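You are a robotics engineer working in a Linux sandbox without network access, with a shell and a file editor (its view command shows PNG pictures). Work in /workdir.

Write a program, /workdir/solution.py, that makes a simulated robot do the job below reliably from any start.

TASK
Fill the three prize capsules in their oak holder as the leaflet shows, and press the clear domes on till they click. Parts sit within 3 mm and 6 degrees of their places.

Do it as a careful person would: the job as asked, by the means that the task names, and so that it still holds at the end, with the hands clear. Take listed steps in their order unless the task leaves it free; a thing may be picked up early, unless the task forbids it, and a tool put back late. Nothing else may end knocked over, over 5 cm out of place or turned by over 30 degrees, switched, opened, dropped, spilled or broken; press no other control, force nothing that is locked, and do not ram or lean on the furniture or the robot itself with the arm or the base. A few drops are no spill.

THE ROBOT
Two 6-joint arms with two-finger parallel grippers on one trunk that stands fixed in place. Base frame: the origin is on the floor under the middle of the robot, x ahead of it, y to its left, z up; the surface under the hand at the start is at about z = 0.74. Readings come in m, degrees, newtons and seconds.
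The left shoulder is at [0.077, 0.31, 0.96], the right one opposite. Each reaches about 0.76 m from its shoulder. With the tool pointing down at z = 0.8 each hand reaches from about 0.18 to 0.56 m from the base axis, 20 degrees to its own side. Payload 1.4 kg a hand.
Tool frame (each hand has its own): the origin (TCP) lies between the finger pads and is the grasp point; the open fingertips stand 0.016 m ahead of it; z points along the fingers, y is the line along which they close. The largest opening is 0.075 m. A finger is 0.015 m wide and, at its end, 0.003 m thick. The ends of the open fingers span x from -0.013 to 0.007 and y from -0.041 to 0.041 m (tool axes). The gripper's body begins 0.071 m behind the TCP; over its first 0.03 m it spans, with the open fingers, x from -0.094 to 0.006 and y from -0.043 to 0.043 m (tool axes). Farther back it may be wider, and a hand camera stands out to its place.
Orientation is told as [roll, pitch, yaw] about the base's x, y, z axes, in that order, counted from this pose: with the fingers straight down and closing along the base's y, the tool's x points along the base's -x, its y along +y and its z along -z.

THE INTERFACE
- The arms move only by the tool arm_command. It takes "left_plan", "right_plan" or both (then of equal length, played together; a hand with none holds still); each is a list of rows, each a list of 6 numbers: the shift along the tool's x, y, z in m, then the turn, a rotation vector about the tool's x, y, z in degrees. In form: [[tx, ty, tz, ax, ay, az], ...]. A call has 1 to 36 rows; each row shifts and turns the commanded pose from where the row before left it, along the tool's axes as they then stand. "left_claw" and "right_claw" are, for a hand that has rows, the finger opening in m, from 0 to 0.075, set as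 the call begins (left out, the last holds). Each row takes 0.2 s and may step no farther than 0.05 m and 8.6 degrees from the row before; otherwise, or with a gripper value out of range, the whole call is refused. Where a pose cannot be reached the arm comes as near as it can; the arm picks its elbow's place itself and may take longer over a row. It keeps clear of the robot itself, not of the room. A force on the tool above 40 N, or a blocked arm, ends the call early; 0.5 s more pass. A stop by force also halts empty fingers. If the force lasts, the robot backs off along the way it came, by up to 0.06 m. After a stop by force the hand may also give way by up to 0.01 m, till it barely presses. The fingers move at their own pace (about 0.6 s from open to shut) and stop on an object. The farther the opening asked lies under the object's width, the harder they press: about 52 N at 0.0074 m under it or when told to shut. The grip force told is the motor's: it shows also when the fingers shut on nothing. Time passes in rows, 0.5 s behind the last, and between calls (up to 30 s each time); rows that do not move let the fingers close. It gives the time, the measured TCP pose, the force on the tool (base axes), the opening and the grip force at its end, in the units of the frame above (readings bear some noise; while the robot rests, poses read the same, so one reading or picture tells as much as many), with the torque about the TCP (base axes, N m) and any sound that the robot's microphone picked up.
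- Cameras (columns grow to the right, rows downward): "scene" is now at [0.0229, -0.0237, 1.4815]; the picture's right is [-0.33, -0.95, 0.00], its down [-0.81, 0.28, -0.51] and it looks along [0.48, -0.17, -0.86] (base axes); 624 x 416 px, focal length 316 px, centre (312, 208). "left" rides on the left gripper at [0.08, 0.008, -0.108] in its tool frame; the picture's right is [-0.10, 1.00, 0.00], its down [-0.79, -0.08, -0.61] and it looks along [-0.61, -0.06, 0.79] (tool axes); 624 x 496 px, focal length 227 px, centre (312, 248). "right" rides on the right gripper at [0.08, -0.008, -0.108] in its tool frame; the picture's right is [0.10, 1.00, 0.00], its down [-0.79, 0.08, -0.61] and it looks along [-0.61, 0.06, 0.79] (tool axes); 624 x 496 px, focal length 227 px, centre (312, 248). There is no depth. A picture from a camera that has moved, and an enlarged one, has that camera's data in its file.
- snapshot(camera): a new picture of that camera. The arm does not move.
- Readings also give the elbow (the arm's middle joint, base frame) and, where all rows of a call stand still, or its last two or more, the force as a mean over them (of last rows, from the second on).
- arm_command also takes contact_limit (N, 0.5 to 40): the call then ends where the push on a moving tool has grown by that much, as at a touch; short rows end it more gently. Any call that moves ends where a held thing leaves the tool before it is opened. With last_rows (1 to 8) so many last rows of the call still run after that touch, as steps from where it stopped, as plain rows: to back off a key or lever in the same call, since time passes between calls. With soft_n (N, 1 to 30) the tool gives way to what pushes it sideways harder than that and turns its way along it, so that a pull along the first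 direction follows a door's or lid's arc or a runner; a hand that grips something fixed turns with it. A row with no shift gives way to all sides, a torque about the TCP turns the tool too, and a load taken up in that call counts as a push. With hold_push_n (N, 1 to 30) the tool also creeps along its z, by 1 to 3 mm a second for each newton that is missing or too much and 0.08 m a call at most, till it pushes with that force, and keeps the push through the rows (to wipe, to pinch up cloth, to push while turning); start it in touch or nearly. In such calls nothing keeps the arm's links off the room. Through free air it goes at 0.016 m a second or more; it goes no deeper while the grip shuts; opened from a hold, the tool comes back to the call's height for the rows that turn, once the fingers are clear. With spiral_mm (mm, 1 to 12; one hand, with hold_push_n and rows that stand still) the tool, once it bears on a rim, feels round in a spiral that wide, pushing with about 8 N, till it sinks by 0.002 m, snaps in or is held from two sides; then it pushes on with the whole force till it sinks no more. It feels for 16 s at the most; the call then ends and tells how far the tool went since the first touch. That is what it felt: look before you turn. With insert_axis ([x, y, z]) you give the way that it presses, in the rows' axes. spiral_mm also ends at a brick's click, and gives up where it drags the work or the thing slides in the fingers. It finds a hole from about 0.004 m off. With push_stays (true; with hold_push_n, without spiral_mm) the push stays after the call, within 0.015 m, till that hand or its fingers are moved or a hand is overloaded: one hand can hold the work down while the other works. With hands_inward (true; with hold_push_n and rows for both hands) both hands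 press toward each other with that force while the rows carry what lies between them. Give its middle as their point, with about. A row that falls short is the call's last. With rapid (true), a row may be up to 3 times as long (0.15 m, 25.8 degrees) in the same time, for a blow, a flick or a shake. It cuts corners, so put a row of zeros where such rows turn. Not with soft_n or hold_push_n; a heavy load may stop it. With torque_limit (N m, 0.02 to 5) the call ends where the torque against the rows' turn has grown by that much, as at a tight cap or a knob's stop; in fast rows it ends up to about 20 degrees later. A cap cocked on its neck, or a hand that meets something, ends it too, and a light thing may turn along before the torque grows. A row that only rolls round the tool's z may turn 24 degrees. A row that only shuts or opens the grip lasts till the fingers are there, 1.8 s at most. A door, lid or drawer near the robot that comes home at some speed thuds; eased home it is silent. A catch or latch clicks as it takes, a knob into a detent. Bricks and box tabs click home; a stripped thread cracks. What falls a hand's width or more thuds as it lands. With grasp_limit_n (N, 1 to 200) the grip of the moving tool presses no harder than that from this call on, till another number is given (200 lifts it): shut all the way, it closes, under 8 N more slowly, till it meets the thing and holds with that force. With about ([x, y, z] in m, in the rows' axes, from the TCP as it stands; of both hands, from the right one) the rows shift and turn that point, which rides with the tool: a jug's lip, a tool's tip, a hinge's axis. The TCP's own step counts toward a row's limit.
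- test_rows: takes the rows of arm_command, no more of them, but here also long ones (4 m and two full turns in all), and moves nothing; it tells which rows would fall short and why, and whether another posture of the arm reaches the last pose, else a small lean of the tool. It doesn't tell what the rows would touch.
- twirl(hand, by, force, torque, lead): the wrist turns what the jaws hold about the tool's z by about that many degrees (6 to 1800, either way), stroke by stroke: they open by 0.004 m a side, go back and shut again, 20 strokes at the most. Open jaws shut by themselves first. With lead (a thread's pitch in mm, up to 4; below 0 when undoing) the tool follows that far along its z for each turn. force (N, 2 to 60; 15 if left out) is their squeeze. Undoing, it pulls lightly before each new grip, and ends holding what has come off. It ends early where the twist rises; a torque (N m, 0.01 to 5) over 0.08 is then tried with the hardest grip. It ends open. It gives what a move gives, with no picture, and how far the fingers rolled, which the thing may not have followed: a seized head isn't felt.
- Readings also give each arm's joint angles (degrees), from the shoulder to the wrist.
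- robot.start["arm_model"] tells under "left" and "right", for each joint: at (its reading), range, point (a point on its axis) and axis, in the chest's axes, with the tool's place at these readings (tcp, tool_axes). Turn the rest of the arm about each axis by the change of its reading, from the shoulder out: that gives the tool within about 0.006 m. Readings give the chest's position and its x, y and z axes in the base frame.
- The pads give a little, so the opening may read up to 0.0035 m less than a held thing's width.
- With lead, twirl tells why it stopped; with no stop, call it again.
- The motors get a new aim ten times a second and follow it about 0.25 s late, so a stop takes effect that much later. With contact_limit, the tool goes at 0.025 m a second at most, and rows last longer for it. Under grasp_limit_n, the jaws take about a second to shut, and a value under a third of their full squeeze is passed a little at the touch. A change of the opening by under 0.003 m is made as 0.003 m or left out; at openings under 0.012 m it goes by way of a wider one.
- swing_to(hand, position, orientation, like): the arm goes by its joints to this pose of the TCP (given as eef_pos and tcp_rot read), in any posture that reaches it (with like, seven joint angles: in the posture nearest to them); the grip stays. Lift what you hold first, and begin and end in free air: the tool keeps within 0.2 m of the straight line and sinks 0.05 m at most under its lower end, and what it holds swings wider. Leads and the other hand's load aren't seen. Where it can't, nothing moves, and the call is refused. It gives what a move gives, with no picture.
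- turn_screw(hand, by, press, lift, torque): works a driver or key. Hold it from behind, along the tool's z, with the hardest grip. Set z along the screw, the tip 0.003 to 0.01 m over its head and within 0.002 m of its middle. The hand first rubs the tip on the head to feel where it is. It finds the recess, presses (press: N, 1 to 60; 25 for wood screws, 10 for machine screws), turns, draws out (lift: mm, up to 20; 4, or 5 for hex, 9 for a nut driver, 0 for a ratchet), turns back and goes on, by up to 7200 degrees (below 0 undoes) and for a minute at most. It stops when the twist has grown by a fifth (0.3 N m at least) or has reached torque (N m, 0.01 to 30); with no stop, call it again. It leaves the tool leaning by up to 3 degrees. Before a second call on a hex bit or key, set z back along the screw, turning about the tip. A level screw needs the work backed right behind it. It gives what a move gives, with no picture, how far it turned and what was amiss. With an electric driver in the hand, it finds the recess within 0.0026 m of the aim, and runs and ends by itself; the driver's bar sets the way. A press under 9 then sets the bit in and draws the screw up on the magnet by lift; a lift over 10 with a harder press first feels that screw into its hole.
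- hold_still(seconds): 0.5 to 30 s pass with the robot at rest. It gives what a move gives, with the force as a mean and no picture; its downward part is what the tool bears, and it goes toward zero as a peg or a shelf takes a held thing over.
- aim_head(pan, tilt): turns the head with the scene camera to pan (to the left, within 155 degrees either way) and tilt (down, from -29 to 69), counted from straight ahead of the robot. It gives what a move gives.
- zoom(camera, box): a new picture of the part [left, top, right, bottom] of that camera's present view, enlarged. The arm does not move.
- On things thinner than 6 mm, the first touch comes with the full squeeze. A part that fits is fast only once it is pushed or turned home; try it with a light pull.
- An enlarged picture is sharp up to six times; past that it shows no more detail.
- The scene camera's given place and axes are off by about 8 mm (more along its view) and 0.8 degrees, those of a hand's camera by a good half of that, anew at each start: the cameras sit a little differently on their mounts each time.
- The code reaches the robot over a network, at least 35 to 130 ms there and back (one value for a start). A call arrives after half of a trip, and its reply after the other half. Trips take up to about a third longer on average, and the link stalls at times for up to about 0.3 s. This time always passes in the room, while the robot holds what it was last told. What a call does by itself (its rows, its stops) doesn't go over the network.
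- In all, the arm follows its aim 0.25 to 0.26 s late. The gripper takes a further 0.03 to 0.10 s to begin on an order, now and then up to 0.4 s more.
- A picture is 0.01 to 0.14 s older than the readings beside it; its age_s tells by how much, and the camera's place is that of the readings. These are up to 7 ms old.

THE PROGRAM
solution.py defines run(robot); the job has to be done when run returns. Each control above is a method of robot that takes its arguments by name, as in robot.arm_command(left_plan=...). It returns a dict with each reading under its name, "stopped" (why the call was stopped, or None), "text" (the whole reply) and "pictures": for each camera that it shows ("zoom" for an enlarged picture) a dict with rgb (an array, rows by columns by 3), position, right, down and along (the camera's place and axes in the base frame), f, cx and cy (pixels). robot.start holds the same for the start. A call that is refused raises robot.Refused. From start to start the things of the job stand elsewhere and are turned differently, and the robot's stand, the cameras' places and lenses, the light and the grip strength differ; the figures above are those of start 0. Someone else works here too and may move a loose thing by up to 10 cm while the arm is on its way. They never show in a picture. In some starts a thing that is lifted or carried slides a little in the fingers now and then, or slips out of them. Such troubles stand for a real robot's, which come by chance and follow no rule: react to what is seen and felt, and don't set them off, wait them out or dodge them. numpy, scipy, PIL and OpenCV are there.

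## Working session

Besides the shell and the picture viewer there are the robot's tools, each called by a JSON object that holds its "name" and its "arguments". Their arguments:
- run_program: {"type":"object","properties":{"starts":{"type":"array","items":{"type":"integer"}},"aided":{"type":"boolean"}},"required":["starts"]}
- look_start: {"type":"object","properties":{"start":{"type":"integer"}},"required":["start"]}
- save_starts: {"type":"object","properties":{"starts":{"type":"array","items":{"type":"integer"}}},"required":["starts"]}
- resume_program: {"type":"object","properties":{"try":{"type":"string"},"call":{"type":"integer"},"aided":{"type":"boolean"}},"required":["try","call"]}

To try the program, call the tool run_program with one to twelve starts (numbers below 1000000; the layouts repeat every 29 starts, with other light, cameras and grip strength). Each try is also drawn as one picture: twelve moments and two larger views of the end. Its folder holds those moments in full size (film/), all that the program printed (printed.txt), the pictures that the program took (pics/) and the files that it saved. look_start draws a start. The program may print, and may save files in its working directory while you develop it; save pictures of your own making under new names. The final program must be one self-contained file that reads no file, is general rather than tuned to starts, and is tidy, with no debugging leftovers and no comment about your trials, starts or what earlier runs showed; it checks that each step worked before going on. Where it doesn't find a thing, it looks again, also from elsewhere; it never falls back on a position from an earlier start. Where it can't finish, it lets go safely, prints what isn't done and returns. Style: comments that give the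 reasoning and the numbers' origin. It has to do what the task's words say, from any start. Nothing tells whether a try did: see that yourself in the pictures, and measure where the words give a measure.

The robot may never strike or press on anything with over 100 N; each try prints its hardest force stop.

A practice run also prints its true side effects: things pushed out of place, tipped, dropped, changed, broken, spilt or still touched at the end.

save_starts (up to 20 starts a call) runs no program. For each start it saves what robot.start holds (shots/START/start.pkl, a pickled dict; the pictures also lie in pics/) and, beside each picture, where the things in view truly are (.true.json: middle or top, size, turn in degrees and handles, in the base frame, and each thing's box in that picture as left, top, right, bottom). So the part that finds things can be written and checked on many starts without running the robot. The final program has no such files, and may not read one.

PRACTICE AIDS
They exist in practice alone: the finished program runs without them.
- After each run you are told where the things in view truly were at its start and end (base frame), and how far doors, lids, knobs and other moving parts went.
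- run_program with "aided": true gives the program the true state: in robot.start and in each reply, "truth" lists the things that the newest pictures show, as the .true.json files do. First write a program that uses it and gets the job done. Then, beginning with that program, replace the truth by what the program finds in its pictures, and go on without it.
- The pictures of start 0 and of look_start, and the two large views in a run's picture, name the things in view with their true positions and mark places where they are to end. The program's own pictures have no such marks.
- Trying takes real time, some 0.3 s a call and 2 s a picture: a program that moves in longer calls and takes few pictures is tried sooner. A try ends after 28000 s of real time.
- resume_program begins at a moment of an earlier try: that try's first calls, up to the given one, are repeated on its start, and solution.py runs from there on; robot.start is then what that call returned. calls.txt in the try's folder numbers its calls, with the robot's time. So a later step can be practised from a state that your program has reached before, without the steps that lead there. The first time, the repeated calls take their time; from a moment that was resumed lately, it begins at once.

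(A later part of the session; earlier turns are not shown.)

```bash
cd /workdir && cat src/b_shapes.py src/c_vision.py
```

```text
# ---------------------------------------------------------------- shapes

def faces_of(piece):
    """The planes that bound a convex piece."""
    return np.unique(ConvexHull(piece).equations.round(9), axis=0)


class Shape:
    """A thing as convex pieces (for its outline) and closed edges that show from above.

    The origin lies in the middle of its foot. colour is (hue, its range, least chroma), the
    hue in degrees after white balance. signs tells for each piece and crease whether it is
    whiter (1) or darker (-1) inside; clear pieces don't hide each other. Where the pieces are
    only the end of something longer, their edges below z = cut don't count.
    """

    def __init__(self, name, pieces, creases=(), colour=None, signs=None, clear=False, cut=-np.inf):
        self.name, self.pieces, self.creases = name, pieces, creases
        self.colour, self.signs, self.clear, self.cut = colour, signs, clear, cut
        self.solids = [] if clear else [faces_of(piece) for piece in pieces]
        self.points = np.vstack(pieces)
        self.height = self.points[:, 2].max()
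        self.radius = np.hypot(self.points[:, 0], self.points[:, 1]).max()


def ring(radius, z, y=0.0, count=48):
    angle = np.linspace(0, 2 * np.pi, count, endpoint=False)
    return np.c_[radius * np.cos(angle), y + radius * np.sin(angle), np.full(count, z)]


def lathe(*profile):
    """A convex round piece from (radius, height) pairs in mm."""
    return np.vstack([ring(r * MM, z * MM) for r, z in profile])


def holder_shape():
    top = np.array([[x * HOLDER_HALF[0], y * HOLDER_HALF[1], HOLDER_HEIGHT]
                    for x, y in ((-1, -1), (1, -1), (1, 1), (-1, 1))])
    holes = [ring(HOLE_RADIUS, HOLDER_HEIGHT, k * HOLE_PITCH) for k in (1, 0, -1)]
    return Shape("holder", [np.vstack([top, top - UP * 18.2 * MM])], [top] + holes)


def cup_shape(name, hue, hue_range):
    """A foot, a wider band and the spigot that takes the dome; in a hole the foot is hidden."""
    foot, band = lathe((17.1, 0), (18, 1), (18, 12.9)), lathe((22, 12.9), (22, 22))
    spigot = lathe((19.65, 22), (19.65, 26.8), (18.6, 28))
    creases = [ring(CUP_MOUTH, CUP_HEIGHT), ring(19.65 * MM, CUP_SHOULDER), ring(22 * MM, CUP_SHOULDER)]
    shape = Shape(name, [foot, band, spigot], creases + [ring(22 * MM, 12.9 * MM)], (hue, hue_range, 0.22))
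    shape.seated = Shape(name, [band, spigot], creases, shape.colour)
    return shape


def dome_shape():
    """A short tube under a flattened half ball.

    On the table its inner wall shows through the outer one; off it, its rim is a white ring.
    """
    angles = np.linspace(0, 88 * DEG, 14)
    walls = [lathe((rim, 0), *zip(r * np.cos(angles), 11.8 + (top - 11.8) * np.sin(angles)))
             for rim, r, top in ((22, 22, 28), (20, 20.7, 26.8))]
    shape = Shape("dome", walls, clear=True)
    shape.lifted = Shape("dome", walls[:1], [ring(22 * MM, 0), ring(20 * MM, 0)], signs=(1, 1, -1), clear=True)
    return shape


def charm_shape(name, sectors, loop, hue, hue_range, core=0):
    """A puffy charm from its outline: convex sectors (mm) round x = core, with the loop toward +x.

    Toward both faces the outline shrinks round that point.
    """
    layers = ((0, 0.72), (0.5, 0.845), (3.6, 1), (8.4, 1), (11.5, 0.845), (12, 0.72))
    pieces = [np.vstack([np.c_[sector * scale + [core, 0], np.full(len(sector), z)] for z, scale in layers]) * MM
              for sector in sectors]
    shape = Shape(name, pieces, (), (hue, hue_range, 0.3))
    shape.face = [(sector * 0.87 + [core, 0]) * MM for sector in sectors]  # the lit top
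    shape.loop = np.array([loop, 0, 6]) * MM
    shape.folds = 1 if core else 5  # so many ways round it has the same outline
    return shape


def five_fold(first, radii):
    """Five like sectors; the radii (mm) spread evenly over 72 degrees from the first angle on."""
    return [np.vstack([[0, 0], np.c_[radii * np.cos(a), radii * np.sin(a)]])
            for a in (np.linspace(first + 72 * k, first + 72 * (k + 1), len(radii)) * DEG for k in range(5))]


def heart_sectors():
    """The common heart curve, cut where it is hollow."""
    t = np.linspace(0, np.pi, 25)
    x = (13 * np.cos(t) - 5 * np.cos(2 * t) - 2 * np.cos(3 * t) - np.cos(4 * t)) * 0.79
    left, right = (np.c_[x, 16 * np.sin(t) ** 3 * 0.73 * side] for side in (1, -1))
    parts = (left[:18], right[:18], left[17:21], right[17:21], np.vstack([left[20:], right[20:]]))
    return [np.vstack([[0, 0], part]) for part in parts]


HOLDER = holder_shape()
DOME = dome_shape()
# The dispenser's clear tube is no part of the job, but it is tall and its collar looks like a dome.
TUBE = Shape("tube", [lathe((14, 0), (14, 70.6)), lathe((20.1, 70.6), (20.1, 75.6)), lathe((17.2, 75.6), (17.2, 82))],
             [ring(15 * MM, 82 * MM)])
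CUPS = {"pink": cup_shape("pink cup", 338, 16), "blue": cup_shape("blue cup", 217, 22),
        "green": cup_shape("green cup", 126, 17)}  # the dispenser's catch cup has hue 148
PETAL = np.array([7.4, 9.95, 10.95, 11.6, 11.8, 11.6, 10.95, 9.95, 7.4])
CHARMS = {"star": charm_shape("star", five_fold(-36, np.array([6.3, 12.05, 6.3])), 13, 49, 10),
          "heart": charm_shape("heart", heart_sectors(), 10, 357, 9, core=2),
          "flower": charm_shape("flower", five_fold(-18, PETAL), 13, 20, 10)}


def finger(side, opening):
    """A finger in tool axes, as seen from the side: a wedge whose +x edge is straight.

    Each row is a cut: z, the slanting edge's x and the thickness, in mm.
    """
    cuts = ((16.5, -5, 2.9), (-10, -28, 7.6), (-37, -56, 18), (-50, -92, 24), (-71, -92, 24))
    corners = [np.array([[x, side * (opening / MM / 2 + y), z] for x in (6, far) for y in (0, thick)])
               for z, far, thick in cuts]
    return [np.vstack(pair) * MM for pair in zip(corners, corners[1:])]


def hand_pieces(opening):
    """What hides things from the hand camera: both fingers and the gripper's body."""
    body = np.array([[x, y, z] for x in (6, -94) for y in (-50, 50) for z in (-62, -90)]) * MM
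    return finger(1, opening) + finger(-1, opening) + [body]


def rim_pieces(cup):
    """A flat collar round the mouth of a cup at this pose: it hides what the cup's wall hides."""
    inner, outer = (ring(radius, CUP_HEIGHT, count=16) for radius in (CUP_MOUTH + 0.8 * MM, 60 * MM))
    sectors = np.stack([inner, outer, np.roll(inner, 1, 0), np.roll(outer, 1, 0)], 1)
    return [apply(cup, np.vstack([sector, sector - UP * 0.2 * MM])) for sector in sectors]


# ---------------------------------------------------------------- pictures

def given_camera(picture):
    axes = np.c_[picture["right"], picture["down"], picture["along"]]
    return pose(picture["position"], Rotation.from_matrix(axes).as_matrix())


def enlarged(robot, name, camera, focal, centre, points):
    """A picture of that camera which just holds the points, enlarged six times at the most."""
    local = apply(inverse(camera), points)
    pixels = np.clip(centre + focal * local[:, :2] / np.maximum(local[:, 2:], 5 * MM), 0, 2 * centre)
    low, high = pixels.min(0), pixels.max(0)
    half = centre * np.clip(((high - low) / 2 / centre).max(), 1 / 6, 1)
    middle = np.clip((low + high) / 2, half, 2 * centre - half)
    box = [float(value) for value in (*(middle - half), *(middle + half))]
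    return robot.zoom(camera=name, box=box)["pictures"]["zoom"]


def around(shape, where, margin):
    """Corners of a box that holds the thing with a margin."""
    low, high = shape.points.min(0) - margin, shape.points.max(0) + margin
    return apply(where, np.stack(np.meshgrid(*zip(low, high)), -1).reshape(-1, 3))


def white_balance(picture):
    """Gains that make the table, which fills most of the picture, grey."""
    table = np.median(picture["rgb"].reshape(-1, 3), 0)
    return table.mean() / table


def obstructed(eye, points, solids, margin):
    """Which lines from the eye to the points cut one of these convex solids, grown by the margin."""
    hidden = np.zeros(len(points), bool)
    for faces in solids:
        at_eye = faces[:, :3] @ eye + faces[:, 3] - margin
        nearing = at_eye - (points @ faces[:, :3].T + faces[:, 3] - margin)
        share = at_eye / np.where(nearing == 0, 1e-12, nearing)
        enters = np.where(nearing >= 0, share, 0).max(1)
        leaves = np.where(nearing < 0, share, 1).min(1)
        hidden |= np.maximum(enters, 0) < np.minimum(leaves, 1)
    return hidden


class View:
    """A picture with the best known pose of its camera; gains take out its colour cast."""

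    def __init__(self, picture, camera, gains=(1, 1, 1)):
        self.rgb = picture["rgb"].astype(np.float32) * np.float32(gains)
        self.focal, self.centre = picture["f"], np.array([picture["cx"], picture["cy"]])
        self.size = np.array(self.rgb.shape[1::-1])
        self.camera = camera
        smooth = cv2.GaussianBlur(self.rgb, (0, 0), 0.8)
        self.tone = np.sqrt(smooth + 8)  # the root lets edges in shadow count as well
        red, green, blue = cv2.split(smooth)
        a, b = red - (green + blue) / 2, (green - blue) * 0.866
        self.hue = np.degrees(np.arctan2(b, a))  # glare adds white, which leaves the hue alone
        self.chroma = np.hypot(a, b) / (smooth.max(2) + 20)
        self.grains, self.colours = {}, {}
        self.blockers, self.faces = [], []

    def behind(self, blockers):
        """The same view, knowing that these convex pieces hide what lies behind them."""
        view = copy.copy(self)
        view.blockers = [piece for piece in blockers if self.overlaps(piece)]
        view.faces = [faces_of(piece) for piece in view.blockers]
        return view

    def seen_from(self, frame):
        """The same view, told in the axes of that frame."""
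        view = copy.copy(self)
        view.camera = inverse(frame) @ self.camera
        return view.behind([apply(inverse(frame), piece) for piece in self.blockers])

    def overlaps(self, piece):
        pixels = self.project(piece)
        return np.all(pixels.max(0) > 0) and np.all(pixels.min(0) < self.size)

    def hides(self, points):
        """Which points' lines of sight pass through a blocker, or within 0.8 mm of it."""
        return obstructed(self.camera[:3, 3], points, self.faces, 0.8 * MM)

    def local(self, points):
        return (np.asarray(points) - self.camera[:3, 3]) @ self.camera[:3, :3]

    def project(self, points):
        local = self.local(points)
        return self.centre + self.focal * local[..., :2] / np.maximum(local[..., 2:], 5 * MM)

    def rays(self, pixels):
        flat = (np.asarray(pixels, float) - self.centre) / self.focal
        return np.concatenate([flat, np.ones_like(flat[..., :1])], -1) @ self.camera[:3, :3].T

    def on_level(self, pixels, z):
        rays, eye = self.rays(pixels), self.camera[:3, 3]
        return eye + rays * (z - eye[2]) / rays[..., 2:]

    def scale(self, point):
        """Pixels per metre at that point."""
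        return self.focal / self.local(point)[2]

    def shows(self, pixels, margin=2):
        return np.all((pixels > margin) & (pixels < self.size - margin), -1)

    def likeness(self, shape):
        """From 0 to 1 for each pixel: how well it has that thing's colour."""
        if shape.colour not in self.colours:
            hue, hue_range, chroma = shape.colour
            off = np.abs((self.hue - hue + 180) % 360 - 180) / hue_range
            strong = np.clip(self.chroma / chroma * 1.5 - 1, 0, 1)
            self.colours[shape.colour] = np.clip(2.5 - 2 * off, 0, 1) * strong
        return self.colours[shape.colour]

    def grain(self, width):
        """The way that edges run, as cosine and sine of twice their angle; faint ones count too."""
        width = round(width)
        if width not in self.grains:
            grey = cv2.GaussianBlur(self.tone.mean(2), (0, 0), 0.35 * width)
            down, right = np.gradient(grey)
            field = np.dstack([right ** 2 - down ** 2, 2 * right * down])
            self.grains[width] = field / (right ** 2 + down ** 2 + (0.12 / width) ** 2)[..., None]
        return self.grains[width]

    def uncovered(self, pieces):
        """1 where none of these convex pieces covers the picture, else 0."""
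        mask = np.ones(self.rgb.shape[:2], np.float32)
        for piece in pieces:
            cv2.fillConvexPoly(mask, np.int32(hull_of(self.project(piece))), 0)
        return mask


def sample(image, pixels):
    """Image values at an array (rows, columns, 2) of pixel places; a pixel's middle is at .5."""
    return cv2.remap(image, (pixels - 0.5).astype(np.float32), None, cv2.INTER_LINEAR,
                     borderMode=cv2.BORDER_REPLICATE)


def hull_order(pixels):
    return cv2.convexHull(pixels.astype(np.float32), returnPoints=False)[:, 0]


def hull_of(pixels):
    return pixels[hull_order(pixels)]


def outward(polygon):
    along = np.roll(polygon, -1, 0) - polygon
    length = np.linalg.norm(along, axis=1) + 1e-9
    return np.c_[along[:, 1], -along[:, 0]] / length[:, None], length


def outside(polygon, pixels):
    """How far pixels lie outside a convex polygon (below 0 inside)."""
    normals = outward(polygon)[0]
    return (pixels @ normals.T - (polygon * normals).sum(1)).max(-1)


def placed(shape, where):
    return [apply(where, piece) for piece in shape.pieces]


def edges_of(view, shape, where, count):
    """Points on the edges that the thing shows: own place, normal in the picture, and the
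    number of the edge (first the pieces' outlines, then the creases)."""
    pixels = [view.project(piece) for piece in placed(shape, where)]
    orders = [hull_order(p) for p in pixels]
    hulls = [p[order] for p, order in zip(pixels, orders)]
    loops = [piece[order] for piece, order in zip(shape.pieces, orders)] + list(shape.creases)
    spacing = max(min(outward(hull_of(np.vstack(hulls)))[1].sum(), view.size.sum()) / count, 1.0)
    eye = apply(inverse(where), view.camera[:3, 3])
    points, normals, numbers = [], [], []
    for i, loop in enumerate(loops):
        normal, length = outward(view.project(apply(where, loop)))
        middle = view.project(apply(where, loop.mean(0)))
        normal *= np.sign(((view.project(apply(where, loop)) - middle) * normal).sum())
        ends = np.cumsum(length)
        run = np.arange(spacing / 2, ends[-1], max(spacing, ends[-1] / (4 * count)))
        side = np.searchsorted(ends, run)
        share = 1 - (ends[side] - run) / length[side]
        at = loop[side] + share[:, None] * (np.roll(loop, -1, 0)[side] - loop[side])
        seen = view.project(apply(where, at))
        beyond = np.array([outside(hull, seen) for hull in hulls])
        if i < len(hulls):
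            keep = (np.all(np.delete(beyond, i, 0) > 0.3, 0) | shape.clear) & (at[:, 2] > shape.cut)
        else:  # where a crease runs along the outline, it counts once
            keep = (beyond.min(0) < -1.5) & ~obstructed(eye, at, shape.solids, -0.05 * MM)
        points.append(at[keep])
        normals.append(normal[side][keep])
        numbers.append(np.full(keep.sum(), i))
    return np.vstack(points), np.vstack(normals), np.concatenate(numbers)


def visible_edges(view, shape, where, count=240):
    """The same for the edges that nothing else hides, with their share of all."""
    points, normals, numbers = edges_of(view, shape, where, count)
    world = apply(where, points)
    keep = view.shows(view.project(world)) & ~view.hides(world)
    return points[keep], normals[keep], numbers[keep], keep.sum() / max(len(keep), 1)


def slopes(image, pixels, normals, reach):
    """The image's slope along each normal: (offsets, slopes by point, offset and channel)."""
    step = 0.5 if reach < 6 else 1.0
    offsets = np.arange(-np.ceil(reach) - 2 * step, np.ceil(reach) + 2.1 * step, step)
    values = sample(image, pixels[:, None] + normals[:, None] * offsets[None, :, None])
    values = values.reshape(len(pixels), len(offsets), -1)
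    return offsets[1:-1], (values[:, 2:] - values[:, :-2]) / (2 * step)


def peaks(offsets, strength, reach):
    """The nearest strong peak of each row, to a fraction of a pixel: (offset, strength)."""
    middle = strength[:, 1:-1]
    is_peak = (middle >= strength[:, :-2]) & (middle >= strength[:, 2:])
    merit = is_peak * np.sqrt(np.maximum(middle, 0)) * np.exp(-0.5 * (offsets[1:-1] / reach) ** 2)
    rows, best = np.arange(len(strength)), merit.argmax(1) + 1
    before, top, after = (strength[rows, best + k] for k in (-1, 0, 1))
    fine = np.clip((before - after) / np.minimum(2 * (before - 2 * top + after), -1e-9), -0.5, 0.5)
    return offsets[best] + fine * (offsets[1] - offsets[0]), top * (merit.max(1) > 0)


# Where a thing was found. support is the share of its visible edges that the picture has too,
# visible the share of its edges in sight, information the inverse of the pose's covariance.
Fit = namedtuple("Fit", "where support visible information")


def fit(view, shape, guess, sigma, reach, start=None):
    """Move a thing's model till its edges lie on the picture's.

    guess and sigma are what is known beforehand; edges are sought up to reach (m) away.
    While the reach is long the outline is sought by its colour, so other edges don't lure it.
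    """
    where = guess if start is None else start
    scale = view.scale(where[:3, 3])
    last = max(2.0, 0.5 * MM * scale)
    reach = max(reach * scale, last)
    reaches = np.r_[np.geomspace(reach, last, 2 + int(3 * np.log(reach / last))), last, last]
    for reach in reaches:
        points, normals, numbers, visible = visible_edges(view, shape, where)
        if len(points) < 15:
            return Fit(where, 0.0, visible, np.zeros((6, 6)))
        pixels = view.project(apply(where, points))
        offsets, slope = slopes(view.tone, pixels, normals, reach)
        if shape.signs:  # white shows best in blue, even over the yellow of oak
            contrast = -1.7 * slope[..., 2] * np.take(shape.signs, numbers)[:, None]
        else:
            contrast = np.linalg.norm(slope, axis=2)
        if shape.colour and reach > 2 * last:
            outline = numbers < len(shape.pieces)
            contrast[outline] = -2 * slopes(view.likeness(shape), pixels, normals, reach)[1][outline, :, 0]
        offset, strength = peaks(offsets, contrast, reach)
        found = strength > 0.12
        targets = pixels + normals * offset[:, None]
        for _ in range(4):
            world = apply(where, points)
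            local = view.local(world)
            miss = ((targets - view.project(world)) * normals).sum(1)
            pull = np.c_[normals, -(normals * local[:, :2]).sum(1) / local[:, 2]]
            pull = (pull * view.focal / local[:, 2:]) @ view.camera[:3, :3].T
            jacobian = np.c_[pull, np.cross(world - where[:3, 3], pull)]
            # Neighbouring points err alike, so each is trusted only to half the reach.
            weight = found / (1 + (miss / (0.3 * reach)) ** 2) ** 2 / (0.5 * reach) ** 2
            information = jacobian.T @ (jacobian * weight[:, None])
            step = np.linalg.solve(information + np.diag(sigma ** -2.0),
                                   jacobian.T @ (weight * miss) + gap(where, guess) / sigma ** 2)
            where = nudged(where, step)
    # The outline and each crease count alike: long edges may lie on a shadow's, small holes won't.
    groups = np.maximum(numbers - len(shape.pieces) + 1, 0)
    weights = 1 / np.maximum(np.bincount(groups), 30)[groups]
    return Fit(where, np.average(found & (np.abs(miss) < 0.45 * last), weights=weights), visible, information)


def level_grid(reach, step):
    ticks = np.arange(-reach, reach + step / 2, step)
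    return np.stack(np.meshgrid(ticks, ticks, [0.0]), -1).reshape(-1, 3)


def search(view, shape, guess, reach, step):
    """Try the thing at every point of a level grid round the guess; gives the best (score, pose).

    The score, up to 1, is for edges that run the right way and, where the thing has a colour,
    for that colour just inside its outline and not outside.
    """
    shifts = level_grid(reach, step)
    points, normals, numbers = edges_of(view, shape, guess, 48)
    if not len(points):  # it would be a mere speck
        return 0.0, guess
    pixels = view.project(apply(guess, points) + shifts[:, None])
    slack = max(1.5, step * view.scale(guess[:3, 3]))
    depth = view.local(guess[:3, 3])[2]
    in_front = [piece for piece in view.blockers if view.local(piece)[:, 2].min() < depth]
    known = view.shows(pixels) * sample(view.uncovered(in_front), pixels)
    doubled = np.c_[normals[:, 0] ** 2 - normals[:, 1] ** 2, 2 * normals[:, 0] * normals[:, 1]]
    merit = (sample(view.grain(slack), pixels) * doubled).sum(-1)
    if shape.colour:
        inner, outer = (sample(view.likeness(shape), pixels + k * slack * normals) for k in (-1.5, 1.5))
        merit = np.where(numbers < len(shape.pieces), 0.3 * merit + 0.7 * (inner - outer), merit)
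    scores = (merit * known).sum(1) / np.maximum(known.sum(1), 0.4 * len(points) + 1)
    return scores.max(), shifted(guess, shifts[scores.argmax()])


def hunt(view, shape, guesses, sigma, reach, step, keep=4):
    """Search round each guess, fit the most promising finds, and give the best fit.

    A fit may stick on a neighbouring edge, so the best is begun again from all sides, mostly
    along what the picture fixes least, till that no longer helps.
    """
    finds = sorted((search(view, shape, guess, reach, step) for guess in guesses), key=lambda f: -f[0])
    fits = [(fit(view, shape, where, sigma, 1.5 * step), where) for _, where in finds[:keep]]
    best, guess = max(fits, key=lambda pair: pair[0].support)
    draws = np.random.default_rng(0)
    for _ in range(4):
        firmness = best.information / np.trace(best.information[:3, :3] + 1e-9) / (0.6 * step) ** 2
        root = np.linalg.cholesky(np.linalg.inv(firmness + np.diag(sigma ** -2.0)))
        starts = [nudged(best.where, root @ draw * sign) for draw in draws.normal(size=(2, 6)) for sign in (1, -1)]
        other = max((fit(view, shape, guess, sigma, 2 * step, start) for start in starts), key=lambda f: f.support)
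        if other.support < best.support + 0.02:
            break
        best = other
    return best


def variants(where, rises=(0,), yaws=(0,)):
    """The pose raised by each rise (mm) and turned by each yaw (degrees)."""
    return [nudged(where, np.r_[UP * rise * MM, UP * yaw * DEG]) for rise in rises for yaw in yaws]


def loop_signs(view, charm, poses):
    """For each of these poses of a charm, what its loop's place says for it (below 0: against).

    The loop is a shiny ring of 1.75 mm radius. From afar it is a glint just outside the outline,
    from near by a ridge that runs all the way round. What is out of sight counts neither way.
    """
    scale = view.scale(poses[0][:3, 3])
    grey = cv2.GaussianBlur(view.tone.mean(2), (0, 0), 0.1 * MM * scale)
    glint = np.abs(grey - cv2.medianBlur(np.uint8(grey * 15), 2 * int(MM * scale) + 1) / np.float32(15))
    margin = np.ones((2 * int(0.5 * MM * scale + 1) + 1,) * 2)
    shifts = level_grid(1 * MM, 0.25 * MM)[:, None]
    signs = []
    for where in poses:
        rings = [apply(where, charm.loop + shifts + ring(r * MM, 0, count=32)) for r in (0.9, 1.75, 2.6)]
        pixels, free = view.project(rings[1]), view.uncovered(placed(charm, where))
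        in_sight = ~view.hides(rings[1].reshape(-1, 3)).reshape(pixels.shape[:2])
        inner, on, outer = (sample(view.tone, view.project(points)) for points in rings)
        ridge = np.sqrt(np.clip(((on - inner) * (on - outer)).sum(-1), 0, 1))
        as_ring = np.mean((ridge - 0.12) * sample(free, pixels) * in_sight, 1).max()
        as_glint = np.mean((sample(glint, pixels) - 0.15) * sample(cv2.erode(free, margin), pixels) * in_sight)
        signs.append(as_glint + 0.6 * as_ring)
    return np.array(signs)


def charm_in(view, charm, cup, yaws):
    """The pose of the charm on the floor of this cup (a Thing), at one of these yaws (degrees).

    In there its sides are too dark for edges, so its lit top is matched as an area, in the
    picture redrawn as if seen from straight above. The loop decides between like ways round.
    """
    cell, half, reach = 0.15 * MM, 130, 40  # the last two in cells
    ticks = np.arange(-half, half + 1) * cell
    plane = np.dstack([*np.meshgrid(ticks, ticks), np.full((len(ticks),) * 2, CUP_FLOOR + 11.2 * MM)])
    pixels = view.project(apply(cup.where, plane))
    at_rim = view.on_level(pixels, cup.where[2, 3] + CUP_HEIGHT) - cup.where[:3, 3]
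    in_sight = np.hypot(at_rim[..., 0], at_rim[..., 1]) < CUP_MOUTH - 1 * MM
    own, other = (np.cos((shape.colour[0] - np.array([0, 120, 240])) * DEG) for shape in (charm, cup.shape))
    tint = sample(view.rgb, pixels) @ (own - other)  # above 0 for the charm's colour, below for the cup's
    share = np.clip((tint / max(np.percentile(tint[in_sight], 90), 1) - 0.1) / 0.8, 0, 1) * in_sight
    votes, scores, poses = np.float32(2 * share - in_sight), [], []
    for yaw in np.multiply(yaws, DEG):
        face = np.zeros((2 * (half - reach) + 1,) * 2, np.uint8)
        for sector in charm.face:
            corners = sector @ turn(UP * yaw)[:2, :2].T / cell + half - reach
            cv2.fillConvexPoly(face, np.int32(hull_of(corners) * 16), 1, shift=4)
        match = cv2.matchTemplate(votes, cv2.GaussianBlur(np.float32(face), (0, 0), 2), cv2.TM_CCORR)
        _, score, _, place = cv2.minMaxLoc(match)
        scores.append(score / max(share.sum(), 1))
        poses.append(cup.where @ upright([*(np.array(place) - reach) * cell, CUP_FLOOR], yaw))
    scores = np.array(scores)
    best = np.flatnonzero(scores >= maximum_filter1d(scores, 61, mode="wrap"))
    ways = [(scores[k], way) for k in best for way in ways_round(charm, poses[k])]
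    signs = loop_signs(view.behind(rim_pieces(cup.where)), charm, [way for _, way in ways])
    return ways[np.argmax([score for score, _ in ways] + 0.5 * signs)][1]


def ways_round(charm, where):
    """The poses in which a charm has the same outline as in this one."""
    return variants(where, yaws=np.arange(charm.folds) * 360 / charm.folds)
```

```bash
cd /workdir && cat src/e_table.py src/f_plan.py; cat dev/log.py; cat dev/p.sh dev/c.sh dev/build.sh
```

```text
# ---------------------------------------------------------------- the table

Thing = namedtuple("Thing", "shape where")


def over_holder(holder, where, margin=0):
    return np.linalg.norm(np.maximum(np.abs((inverse(holder) @ where)[:2, 3]) - HOLDER_HALF, 0)) <= margin


def seats(holder):
    """The poses of the three cups in their holes, from left to right."""
    return [holder @ pose([0, k * HOLE_PITCH, SEAT]) for k in (1, 0, -1)]


def resting(view, pixel, shape, holder):
    """Where a thing may stand whose middle shows at this pixel: in a hole, else on or off the holder."""
    foot = {level: upright(view.on_level(pixel, TABLE + level + shape.height / 2) - UP * shape.height / 2)
            for level in (0, SEAT, HOLDER_HEIGHT)}
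    if shape in CUPS.values() and any(apart(seat, foot[SEAT]) < 12 * MM for seat in seats(holder)):
        return foot[SEAT]
    return foot[HOLDER_HEIGHT if over_holder(holder, foot[HOLDER_HEIGHT]) else 0]


def showing(shape, where):
    """The model that fits a thing at that height: a cup in a hole doesn't show its foot."""
    in_hole = abs(where[2, 3] - TABLE - SEAT) < HOLE_DEPTH / 2
    return shape.seated if in_hole and shape in CUPS.values() else shape


def coloured_finds(view, shape, holder):
    """The places where a patch of this thing's colour and size has its outline too: (score, pose)."""
    mask = cv2.morphologyEx(np.uint8(view.likeness(shape) > 0.5), cv2.MORPH_CLOSE, np.ones((3, 3)))
    masks, yaws, finds = [mask], (0,), []
    if shape in CHARMS.values():  # oak is nearly orange or yellow, so a patch may run on over the holder
        masks.append(mask * np.uint8(cv2.erode(view.uncovered(placed(HOLDER, holder)), np.ones((3, 3)))))
        yaws = np.arange(0, 360 / shape.folds, 18)
    patches = [np.c_[stats[1:, cv2.CC_STAT_AREA], middles[1:] + 0.5]
               for _, _, stats, middles in map(cv2.connectedComponentsWithStats, masks)]
    for area, *middle in np.unique(np.vstack(patches), axis=0):
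        place = resting(view, middle, shape, holder)
        radius = shape.radius * view.scale(place[:3, 3])
        if radius > 3 and 0.12 < area / (np.pi * radius ** 2) < 2 and np.linalg.norm(place[:2, 3]) < 0.9:
            seen = view if place[2, 3] < TABLE + MM else view.behind([])
            finds.append(max((search(seen, showing(shape, place), guess, 8 * MM, 1 * MM)
                              for guess in variants(place, yaws=yaws)), key=lambda find: find[0]))
    return finds


def round_finds(view):
    """The places on the table where grey edges run like a dome's: (score, pose)."""
    block = 30 * MM  # within so much, the outline's perspective hardly changes
    blocks = np.array([[x, y, TABLE] for x in np.arange(0.18, 0.8, 2 * block) for y in np.arange(-0.6, 0.61, 2 * block)])
    finds = [search(view, DOME, upright(middle), block, 2 * MM) for middle in blocks[view.shows(view.project(blocks), -20)]]
    finds = [search(view, DOME, where, 3 * MM, 1 * MM) for score, where in finds if score > 0.3]
    kept = []
    for score, where in sorted(finds, key=lambda find: -find[0]):
        grey = np.median(sample(view.chroma, view.project(apply(where, DOME.pieces[1]))[None])) < 0.2
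        if grey and all(apart(where, other) > 1.5 * DOME.radius for _, other in kept):
            kept.append((score, where))
    return kept


def bare_table(view):
    """Mask of the table top: the largest smooth grey area, with the shadows that lie on it."""
    grey = cv2.GaussianBlur(view.tone.mean(2), (0, 0), 0.7)
    plain = view.chroma < 0.2
    smooth = plain & (np.hypot(*np.gradient(grey)) < 0.22)
    _, labels, stats, _ = cv2.connectedComponentsWithStats(np.uint8(smooth), connectivity=4)
    table = labels == 1 + stats[1:, cv2.CC_STAT_AREA].argmax()
    usual = cv2.blur(grey * table, (61, 61)) / (cv2.blur(np.float32(table), (61, 61)) + 1e-3)
    shadows = plain & (grey < usual)
    return cv2.morphologyEx(np.uint8(table | shadows), cv2.MORPH_CLOSE, np.ones((7, 7)))


def things_in(view, holder, known, doubted):
    """The known things and those that show besides: cups, charms, domes on the table, the tube.

    doubted are things that a closer look has shown not to be there.
    """
    ground = np.float32(np.maximum(bare_table(view), 1 - view.uncovered(placed(HOLDER, holder))))
    things = list(known)

    def credit(shape, score, where):
        """The leaflets show the same things; the real ones have the table all round them."""
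        surround = view.project(apply(where, ring(shape.radius + 12 * MM, shape.height / 2)))
        share = sample(ground, surround[None]).mean()
        taken = things + [thing for thing in doubted if thing.shape is shape]
        free = all(apart(where, other) > max(shape.radius, taker.radius) for taker, other in taken)
        sunk = where[2, 3] < TABLE + MM and over_holder(holder, where, shape.radius / 2)
        hole = shape in CHARMS.values() and any(apart(where, seat) < HOLE_RADIUS for seat in seats(holder))
        return score * min(1, share / 0.8) * (free and not sunk and not hole)

    hidden = view.behind(view.blockers + placed(HOLDER, holder))
    for shape in (*CUPS.values(), *CHARMS.values()):
        if all(thing.shape is not shape for thing in things):
            finds = [(credit(shape, *find), find[1]) for find in coloured_finds(hidden, shape, holder)]
            score, where = max(finds, key=lambda find: find[0], default=(0, None))
            if score > 0.3:
                things.append(Thing(shape, where))
    hidden = view.behind(hidden.blockers + [piece for thing in things for piece in placed(*thing)])
    for score, where in round_finds(hidden):
        # The tube's collar, 76 mm up, is dark in its middle; a dome is lightest there.
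        rim, middle = (sample(view.tone, view.project(apply(where, ring(radius * MM, 13 * MM)))[None]).mean()
                       for radius in (17, 4))
        foot = view.on_level(view.project(where[:3, 3] + UP * 12 * MM), TABLE + 76 * MM) - UP * 76 * MM
        tube_score, tube = search(hidden, TUBE, upright(foot), 8 * MM, 1 * MM)
        if tube_score > 0.55 and rim > middle and not over_holder(holder, tube, 3 * TUBE.radius):
            things.append(Thing(TUBE, tube))
        elif credit(DOME, score, where) > 0.5:
            things.append(Thing(DOME, where))
    return things


class Room:
    """What stands on the table: the holder, the known things and a height map of all the rest."""

    CELL, CORNER, CELLS = 4 * MM, np.array([0.0, -0.8]), (225, 400)
    LEVELS = np.array([3, 8, 15, 25, 40, 60, 80, 110, 150, 200]) * MM

    def __init__(self, view, holder, things):
        self.holder, self.things = holder, things
        known = placed(HOLDER, holder) + [piece for thing in things for piece in placed(*thing)]
        clutter = (1 - bare_table(view)) * cv2.erode(view.uncovered(known), np.ones((7, 7)))
        clutter = cv2.morphologyEx(clutter, cv2.MORPH_OPEN, np.ones((5, 5)))
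        # One picture gives no heights, but nothing floats: a column can only be filled as far up
        # as it is all clutter in the picture.
        cells = self.CORNER + self.CELL * np.stack(np.indices(self.CELLS), -1)
        filled, self.distances = np.ones(self.CELLS, bool), []
        for level in self.LEVELS[:-1]:
            pixels = view.project(np.dstack([cells, np.full(self.CELLS, TABLE + level)]))
            filled &= (sample(clutter, pixels) > 0.5) & (view.shows(pixels) | bool(self.distances))
            self.distances.append(np.minimum(cv2.distanceTransform(np.uint8(~filled), cv2.DIST_L2, 5), 1e3) * self.CELL)

    def having(self, things):
        room = copy.copy(self)
        room.things = things
        return room

    def without(self, where):
        """The room less what stands right at that place."""
        return self.having([thing for thing in self.things if apart(thing.where, where) > 10 * MM])

    def pieces(self):
        return placed(HOLDER, self.holder) + [piece for thing in self.things for piece in placed(*thing)]

    def clearance(self, points):
        """How far each point is from the nearest thing (below 0: inside one)."""
        def distance(beside, above):
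            return np.hypot(np.maximum(beside, 0), np.maximum(above, 0)) + np.minimum(np.maximum(beside, above), 0)

        height = points[..., 2] - TABLE
        beyond = np.abs(apply(inverse(self.holder), points)[..., :2]) - HOLDER_HALF
        nearest = distance(distance(beyond[..., 0], beyond[..., 1]), height - HOLDER_HEIGHT)
        for shape, where in self.things:
            beside = np.linalg.norm(points[..., :2] - where[:2, 3], axis=-1) - shape.radius
            nearest = np.minimum(nearest, distance(beside, points[..., 2] - where[2, 3] - shape.height))
        cell = np.clip(np.int32((points[..., :2] - self.CORNER) / self.CELL + 0.5), 0, np.array(self.CELLS) - 1)
        for beside, top in zip(self.distances, self.LEVELS[1:]):
            nearest = np.minimum(nearest, distance(beside[cell[..., 0], cell[..., 1]], height - top))
        return nearest


class Head:
    """The head camera. The holder, level on the table, fixes its pose and so the world's frame."""

    def __init__(self, robot):
        self.robot, self.holder = robot, None

    def aim(self, pan, tilt):
        """Turn the head and find the holder from there; gives whether it was found."""
        self.robot.aim_head(pan=pan, tilt=tilt)
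        self.robot.hold_still(seconds=0.5)
        wide = self.robot.snapshot(camera="scene")["pictures"]["scene"]
        self.camera, self.lens = given_camera(wide), (wide["f"], np.array([wide["cx"], wide["cy"]]))
        view = View(wide, self.camera)
        guesses = [guess for y in (-0.15, 0.15)
                   for guess in variants(upright([0.46, y, TABLE]), yaws=range(-40, 41, 4))]
        rough = max((search(view, HOLDER, guess, 0.15, 5 * MM) for guess in guesses), key=lambda f: f[0])[1]
        picture = self.picture(around(HOLDER, rough, 50 * MM))
        self.gains = white_balance(picture)
        found = hunt(View(picture, self.camera), HOLDER, variants(rough, (-16, -8, 0, 8, 16), (-2, 0, 2)),
                     spread(20, 12, 0.8, 3), 12 * MM, 2 * MM)
        if found.support < 0.6:
            return False
        if self.holder is None:
            self.holder = upright([*found.where[:2, 3], TABLE], yaw_of(found.where))
        self.camera = self.holder @ inverse(found.where) @ self.camera
        return True

    def picture(self, points):
        return enlarged(self.robot, "scene", self.camera, *self.lens, points)

    def look(self, points):
        return View(self.picture(points), self.camera, self.gains)

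    def panorama(self, near, far):
        """The table from x = near to far, put together from two enlarged pictures."""
        ends = apply(inverse(self.camera), [[near, 0, TABLE], [far, 0, TABLE]])
        top, bottom = np.sort(ends[:, 1] / ends[:, 2])  # as tangents, like the width
        width = 1.49 * (bottom - top)  # a picture is half again as wide as it is high
        halves = [[[start, top, 1], [start + width, bottom, 1]] for start in (0.01 - width, -0.01)]
        pictures = [self.picture(apply(self.camera, corners)) for corners in halves]
        return View(stitched(pictures), self.camera, white_balance(pictures[0]))


def stitched(pictures):
    """Pictures of one camera, from left to right, as one; each is exposed like its neighbour."""
    first = pictures[0]
    focal, (rows, columns) = first["f"], first["rgb"].shape[:2]
    whole = np.zeros((rows, int(first["cx"] - pictures[-1]["cx"] * focal / pictures[-1]["f"]) + columns - 1, 3), np.float32)
    for picture in pictures:
        scale = focal / picture["f"]
        shift = np.array([first["cx"], first["cy"]]) - scale * np.array([picture["cx"], picture["cy"]]) + (scale - 1) / 2
        tile = cv2.warpAffine(np.float32(picture["rgb"]), np.c_[scale * np.eye(2), shift], whole.shape[1::-1],
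                              flags=cv2.INTER_CUBIC, borderMode=cv2.BORDER_REPLICATE)
        left = max(int(shift[0]) + 2, 0) * (picture is not first)
        if left:
            tile *= np.median(whole[:, left:left + 4], (0, 1)) / np.median(tile[:, left:left + 4], (0, 1))
        whole[:, left:] = tile[:, left:]
    return dict(first, rgb=np.maximum(whole, 0))


# ---------------------------------------------------------------- grasps

# tip: height of the fingertips over the part's foot; touch: of the middle of the gripped wall.
# A cup is gripped by its band, with the tips 4 mm above the holder when it is in its hole.
# The forces hold these parts of a few grams firmly and squash them by about a millimetre.
Grip = namedtuple("Grip", "tip touch spare force")
GRIPS = {DOME: Grip(3 * MM, 8 * MM, 14 * MM, 25),
         **{cup: Grip(13 * MM, 18 * MM, 14 * MM, 25) for cup in CUPS.values()},
         **{charm: Grip(3 * MM, 7 * MM, 14 * MM, 14) for charm in CHARMS.values()}}
LEANS = np.arange(8, 49, 4) * DEG  # a lean lengthens the reach; past 50 degrees the camera nears the table
HOVER = 35 * MM  # this far above its grasp, the hand clears the part and sees it well


def grasp(shape, lean):
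    """The tool's pose in the axes of a part that it grips at heading 0.

    The fingers are wedges of 42 degrees; the part's axis goes through the wedge's middle.
    """
    axes, grip = hand_axes(0, lean), GRIPS[shape]
    near, far = np.array([[6, 0, 16.5], [-5, 0, 16.5]]) * MM @ axes.T  # the tip's two corners
    z = grip.tip - min(near[2], far[2])
    front = far[0] + (grip.touch - z - far[2]) * np.tan(42 * DEG - lean)
    back = near[0] - (grip.touch - z - near[2]) * np.tan(lean)
    return pose([-(front + back) / 2, 0, z], axes)


def width_across(shape, headings):
    """How wide the part is between fingers at these headings (in its own axes)."""
    return np.ptp(shape.points[:, :2] @ np.array([-np.sin(headings), np.cos(headings)]), axis=0)


def hold_at(shape, heading, lean):
    """The tool's pose in the axes of a part that it grips at this heading, midway between its sides."""
    facing = upright([0, 0, 0], heading)
    across = shape.points @ facing[:3, 1]
    return facing @ shifted(grasp(shape, lean), [0, (across.min() + across.max()) / 2, 0])


def hand_points(opening):
    """Points all over the hand, in tool axes, and how much room each needs besides."""
    fingers = [(1 - share) * piece[:4] + share * piece[4:] for side in (1, -1)
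               for piece in finger(side, opening)[:3] for share in (0, 0.5)]
    fingers = np.vstack(fingers + [(cut[:2] + cut[2:]) / 2 for cut in fingers])
    body = np.array([[x, y, z] for x in (-94, -45, 6) for y in (-45, 0, 45) for z in (-65, -100)]) * MM
    stalk, camera = np.array([[[30, 0, -119], [60, 0, -119]], [[89, 9, -119], [89, -9, -119]]]) * MM
    parts = (fingers, body, stalk, camera)
    return np.vstack(parts), np.repeat([0, 6 * MM, 10 * MM, 18 * MM], [len(part) for part in parts])


def hand_clearance(room, tools, opening, load=np.zeros((0, 3))):
    """For each pose, how near the hand and its load (points in tool axes) come to anything."""
    points, needs = hand_points(opening)
    points = np.vstack([points, load]) @ tools[:, :3, :3].transpose(0, 2, 1) + tools[:, None, :3, 3]
    return (room.clearance(points) - np.r_[needs, np.zeros(len(load))]).min(1)


def awkwardness(arm, room, tools, opening):
    """A cost for each of these poses of the hand, which also has to get there from 6 cm above.

    A cost of 1 is what 12 degrees to a joint's stop, or 3 mm to the next thing, is worth.
    """
    ease = arm.ease(np.vstack([tools, tools + pose(UP * 0.06) - np.eye(4)])).reshape(2, -1).min(0)
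    clearance = hand_clearance(room, tools, opening) / MM
    cost = (12 * DEG / ease) ** 2 + 9 / np.maximum(clearance, 0.7) ** 2 + 10 * np.maximum(0.7 - clearance, 0)
    # The arm is calibrated round a lean of 20 degrees and a straight wrist.
    lean, twist = np.arccos(-tools[:, 2, 2].clip(-1, 1)), wrap(heading_of(tools) - arm.chain.azimuth(tools))
    cost += ((lean - 20 * DEG) / (16 * DEG)) ** 2 + (twist / (80 * DEG)) ** 2
    return np.where(ease > 2 * DEG, cost, np.inf)


def holding_costs(arm, room, shape, where, headings, opening):
    """The cost of each lean (rows) and heading (columns) of the hand with the part at this place."""
    tools = np.array([where @ hold_at(shape, heading - yaw_of(where), lean) for lean in LEANS for heading in headings])
    return awkwardness(arm, room.without(where), tools, opening).reshape(len(LEANS), len(headings))


def easiest_pose(arms, room, point, offset, leans, opening):
    """The arm and tool pose that most easily bring the offset (in tool axes) onto the point."""
    axes = [hand_axes(heading * DEG, lean * DEG) for heading in range(-180, 180, 10) for lean in leans]
    tools = np.array([pose(point - rotation @ offset, rotation) for rotation in axes])
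    costs = np.array([awkwardness(arm, room, tools, opening) + arm.parked for arm in arms])
    if costs.min() > 40:
        raise Trouble("no hand gets to the cup")
    side, best = np.unravel_index(costs.argmin(), costs.shape)
    return arms[side], tools[best]


# One way to take a part and put it down: hold is the tool's pose in the part's axes, goal the
# part's pose where it is put.
Plan = namedtuple("Plan", "cost arm hold opening goal")


def plan_with(arm, room, thing, goal):
    """The least awkward way for this arm to take the thing to the goal; the lean stays the same."""
    shape, where = thing
    fan = np.arange(-110, 111, 10) * DEG
    taking, putting = arm.chain.azimuth(where) + fan, arm.chain.azimuth(goal) + fan
    extra = 0
    if shape in CHARMS.values():
        # Flat pads turn a charm till it lies with its narrow way between them.
        ways = np.arange(0, 360, 2) * DEG
        widths = width_across(shape, ways)
        steady = ways[(widths <= np.roll(widths, 1)) & (widths < np.roll(widths, -1))]
        taking = yaw_of(where) + steady
        # What is left of the turn has to be made up by turning the cup.
        extra = np.abs(wrap(putting - steady[:, None] - yaw_of(goal))) / (40 * DEG)
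        extra = extra + (width_across(shape, steady)[:, None] - widths.min()) / (3 * MM)
    widths = width_across(shape, taking - yaw_of(where))
    opening = widths.max() + GRIPS[shape].spare
    costs = (holding_costs(arm, room, shape, where, taking, opening)[:, :, None] + extra
             + holding_costs(arm, room, shape, goal, putting, opening - 4 * MM)[:, None, :])
    lean, take, put = np.unravel_index(costs.argmin(), costs.shape)
    heading = taking[take] - yaw_of(where)
    return Plan(costs.min(), arm, hold_at(shape, heading, LEANS[lean]),
                widths[take] + GRIPS[shape].spare, upright(goal[:3, 3], putting[put] - heading))


def best_plan(arms, room, thing, goal):
    return min((plan_with(arm, room, thing, goal) for arm in arms), key=lambda plan: plan.cost)


def turning_plan(arms, room, thing, angle):
    """The least awkward way to turn a cup where it stands, and by how much of the angle."""
    angle = np.clip(angle, -75 * DEG, 75 * DEG)
    opening, plans = 2 * thing.shape.radius + GRIPS[thing.shape].spare - 4 * MM, []
    for arm in arms:
        fan = arm.chain.azimuth(thing.where) + np.arange(-80, 81, 10) * DEG - angle / 2
        costs = np.max([holding_costs(arm, room, *thing, fan + angle * share, opening) for share in (0, 0.5, 1)], 0)
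        lean, first = np.unravel_index(costs.argmin(), costs.shape)
        hold = hold_at(thing.shape, fan[first] - yaw_of(thing.where), LEANS[lean])
        plans.append(Plan(costs.min(), arm, hold, opening, thing.where))
    plan = min(plans, key=lambda plan: plan.cost)
    return (plan, angle) if plan.cost < 6 or abs(angle) < 20 * DEG else turning_plan(arms, room, thing, 0.6 * angle)


def free_spot(arms, room):
    """A place on the table with room all round, which these arms reach well."""
    spots = np.array([[x, y, TABLE] for x in np.arange(0.26, 0.46, 0.01) for y in np.arange(-0.4, 0.41, 0.01)])
    bases = np.array([arm.chain.points[0, :2] for arm in arms])
    stretch = np.abs(np.linalg.norm(spots[:, None, :2] - bases, axis=2) - 0.42).max(1)
    return upright(spots[(np.minimum(room.clearance(spots), 0.07) - 0.3 * stretch).argmax()], yaw_of(room.holder))


def travel(arm, room, tool, opening, load=np.zeros((0, 3))):
    """Up and back as far as need be, across, and on to the pose.

    On the move the arm is up to a centimetre off its path; twice that is kept clear.
    """
    here, options = arm.tool, []
    for radius, height in product((1, 0.55, 0.45), np.arange(min(here[2, 3], tool[2, 3]), TABLE + 0.25, 0.01)):
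        corners = np.array([here, arm.tucked(here, height, radius), arm.tucked(tool, height, radius), tool])
        joints, reached = arm.joints_for(corners)
        legs = [arm.tools_at(np.linspace(*leg), arm.errors) for leg in zip(joints, joints[1:], (5, 25, 5))]
        way = np.vstack(legs)
        needed = np.minimum(np.min([[apart(end, step) for step in way] for end in (here, tool)], 0) / 3, 20 * MM)
        lacking = np.r_[needed - hand_clearance(room, way, opening, load), height - 15 * MM - legs[1][:, 2, 3]]
        options.append((np.maximum(lacking, 0).sum() + (not reached.all()), corners))
        if options[-1][0] == 0:
            break
    _, leaving, arriving, _ = min(options, key=lambda option: option[0])[1]
    if np.abs(leaving - here).max() > 2 * MM:
        arm.line(leaving)
    arm.sweep(arriving, **({"pace": 25 * MM} if len(load) else {"claw": opening}))
    if np.abs(arriving - tool).max() > 2 * MM:
        arm.line(tool)




# ======================= DEV LOGGING (not in the final program)
import pickle, time, inspect
U = np.array([MM] * 3 + [DEG] * 3)
np.set_printoptions(linewidth=200, suppress=True, precision=1)
LOG = []; STATE = {}
import builtins
_LOGF = open('log.txt', 'w', buffering=1)
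def print(*a, **k):
    builtins.print(*a, file=_LOGF, **k)
    if str(a[0]).startswith(('Done', 'Not done', 'END')): builtins.print(*a, **k)
_view_init = View.__init__
def _vi(self, picture, camera, gains=(1, 1, 1)):
    _view_init(self, picture, camera, gains); self.picture, self.gains = picture, gains
View.__init__ = _vi
def _name(shape):
    for k, v in CUPS.items():
        if shape is v: return "CUPS['%s']" % k
        if shape is v.seated: return "CUPS['%s'].seated" % k
    for k, v in CHARMS.items():
        if shape is v: return "CHARMS['%s']" % k
    return {id(DOME): 'DOME', id(DOME.lifted): 'DOME.lifted', id(HOLDER): 'HOLDER'}.get(id(shape), shape.name)
_hunt = hunt
def hunt(view, shape, guesses, sigma, reach, step, keep=4):
    f = _hunt(view, shape, guesses, sigma, reach, step, keep)
    who = '/'.join(fr.function for fr in inspect.stack(0)[1:4][::-1]); mid = guesses[len(guesses) // 2]
    print('   [%d] %s %s sup %.2f vis %.2f off' % (len(LOG), who, shape.name, f.support, f.visible), gap(mid, f.where) / U, 'at', f.where[:3, 3] / MM, 'yaw %.1f' % (yaw_of(f.where) / DEG))
    pic = dict(view.picture); pic['rgb'] = cv2.imencode('.png', np.uint8(pic['rgb']))[1]
    LOG.append(dict(who=who, shape=_name(shape), pic=pic, camera=view.camera, gains=view.gains, blockers=view.blockers, guesses=guesses, sigma=sigma, reach=reach, step=step, keep=keep, fit=tuple(f), truth=STATE.get('truth'), call=STATE['calls']))
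    return f
_loop_signs = loop_signs
def loop_signs(*a):
    s = _loop_signs(*a); print('   loop', np.round(s * 100)); return s
class Spy:
    def __init__(self, robot): self.r = robot; self.Refused = robot.Refused; self.start = robot.start; STATE['calls'] = 0
    def __getattr__(self, name):
        def call(**k):
            r = getattr(self.r, name)(**k); STATE['calls'] += 1; STATE['t'] = r.get('t', STATE.get('t'))
            if r.get('truth'): STATE['truth'] = r['truth']
            extra = [l for l in r.get('text', '').split('\n') if l.startswith(('heard', 'stopped'))]
            if r.get('stopped') or extra: print('   !! call', STATE['calls'], name, r.get('stopped'), extra)
            return r
        return call
def _trace(owner, name, show=lambda *a, **k: '', after=lambda r, *a, **k: ''):
    f = getattr(owner, name) if owner else globals()[name]
    def g(*a, **k):
        text = show(*a, **k)
        if text: print('%s %s  (call %d, t %.0f, cpu %.0f)' % (name, text, STATE['calls'], STATE.get('t') or 0, time.process_time()))
        n = STATE['calls']; r = f(*a, **k); STATE['n'] = STATE['calls'] - n
        text = after(r, *a, **k)
        if text: print('  ', name, '->', text)
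        return r
    setattr(owner, name, g) if owner else globals().__setitem__(name, g)
def _plan(p): return '%s cost %.1f lean %.0f goal %s yaw %.0f' % (p.arm.side, p.cost, np.degrees(np.arccos(-p.hold[2, 2])), p.goal[:2, 3] / MM, yaw_of(p.goal) / DEG)
def _truth(shape, where):
    T = [t for t in STATE.get('truth') or [] if shape.name.split()[-1] in t['name']]
    if not T: return ''
    t = min(T, key=lambda t: np.linalg.norm(np.array(t['centre'][:2]) - where[:2, 3])); return 'TRUTH %s yaw %.0f tilt %s' % (t['centre'], t['yaw'] + 90, t['tilt'])
_trace(Job, 'achieve', lambda j, s, a: '== ' + s.__name__ + ' ' + ' '.join(getattr(x, 'name', '') for x in a))
_trace(Job, 'carry', lambda j, t, p, put: '%s at %s %s %s' % (t.shape.name, t.where[:3, 3] / MM, put.__name__, _plan(p)))
_trace(Job, 'turn_cup', lambda j, s, a: '%.1f' % (a / DEG))
_trace(Job, 'survey', after=lambda r, j, *a: ' '.join('%s(%d,%d)' % (t.shape.name.split()[0], *(t.where[:2, 3] / MM)) for t in j.room.things[len(j.fitted):]))
_charm_in = charm_in
def charm_in(view, c, cup, yaws):
    r = _charm_in(view, c, cup, yaws); s = cup.where; pic = dict(view.picture); pic['rgb'] = cv2.imencode('.png', np.uint8(pic['rgb']))[1]
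    print('   [%d] charm_in %s: rel cup %s yaw %.1f ' % (len(LOG), 'head' if view.camera[2, 3] > 1.2 else 'hand', gap(s, r)[:2] / MM, wrap(yaw_of(r) - yaw_of(s)) / DEG) + _truth(c, s) + ' cup ' + _truth(CUPS['pink'], s)[6:29])
    LOG.append(dict(who='x/charm_in', shape=_name(c), pic=pic, camera=view.camera, gains=view.gains, blockers=[], cup=s, fit=(r, 0, 0, 0), truth=STATE.get('truth'), call=STATE['calls']))
    return r
_trace(Job, 'slide', lambda j, c, way, mark: '%s %s' % (way[:2] / MM, mark.shape.name))
_trace(Job, 'filled', after=lambda r, j, c, s: str(r))
_trace(Job, 'covered', after=lambda r, j, s: '%s ' % r + _truth(DOME, s))
_trace(Job, 'line_up', after=lambda r, j, sh, p, *a: 'goal moved %s' % (gap(p.goal, r[1])[:3] / MM))
_trace(Job, 'in_place', after=lambda r, j, c, s: '%s ' % r + _truth(c, s) + ' cup ' + _truth(CUPS['pink'], s))
_trace(Job, 'close_up', after=lambda r, j, t: r.shape in CHARMS.values() and 'yaw %.1f ' % (yaw_of(r.where) / DEG) + _truth(*r))
_trace(Arm, 'settle', after=lambda r, a, t, *x: '%s n %d miss %s F %s' % (r, STATE['n'], gap(a.tool, t) / U, a.reply[a.side + '_force']))
_trace(Arm, 'close', after=lambda r, a, f: 'width %.1f' % (a.width / MM))
_trace(Arm, 'press', after=lambda r, a, *x: '%s n %d clicks %d' % (r, STATE['n'], a.clicks))
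_survey = Job.survey
def survey(j, *a):
    _survey(j, *a)
    if len(STATE.setdefault('rooms', [])) < 1 or STATE.get('keep'): STATE['rooms'].append(0); pickle.dump((j.room.holder, j.room.distances, [(_name(s), w) for s, w in j.room.things]), open('room.pkl', 'wb'))
Job.survey = survey
_run = run
def run(robot):
    try: _run(Spy(robot))
    finally:
        print('END calls', STATE['calls'], 't', STATE.get('t'), 'cpu %.0f' % time.process_time()); pickle.dump(LOG, open('log.pkl', 'wb'))

import traceback
_let_go = Job.let_go
def let_go(j):
    tb = traceback.format_exc()
    if 'Trouble' not in tb.strip().split('\n')[-1]: print('EXC', tb); builtins.print('EXC', tb[-400:])
    _let_go(j)
Job.let_go = let_go
#!/bin/bash
# compact log: p.sh run [from-pattern] 
sed -n "/${2:-fit_cup}/,/${3:-ZZZZ}/p" /workdir/runs/$1/log.txt | grep -v "settle -> True\|survey ->\|close -> \|g/in_place/sight" | sed -E 's/\] [a-z_<>]+\/([a-z_<>]+\/[a-z_]+)/] \1/; s/ +/ /g; s/\(call ([0-9]+), t [0-9]+, cpu [0-9]+\)/#\1/' | cut -c1-150
#!/bin/bash
for r in "$@"; do echo == $r; grep -E "charm_in|^slide|^turn_cup|^carry (star|heart|flower)|Trying|RUB" /workdir/runs/$r/log.txt | sed -E "s/ +/ /g; s/\(call.*//; s/charm_in //; s/rel cup//; s/TRUTH//; s/tilt 0//" | cut -c1-120; done
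#!/bin/bash
# usage: dev/build.sh [extra files]
cd /workdir; cat src/[a-z]_*.py "$@" > solution.py; python3 -c "import ast;ast.parse(open('solution.py').read())"
```

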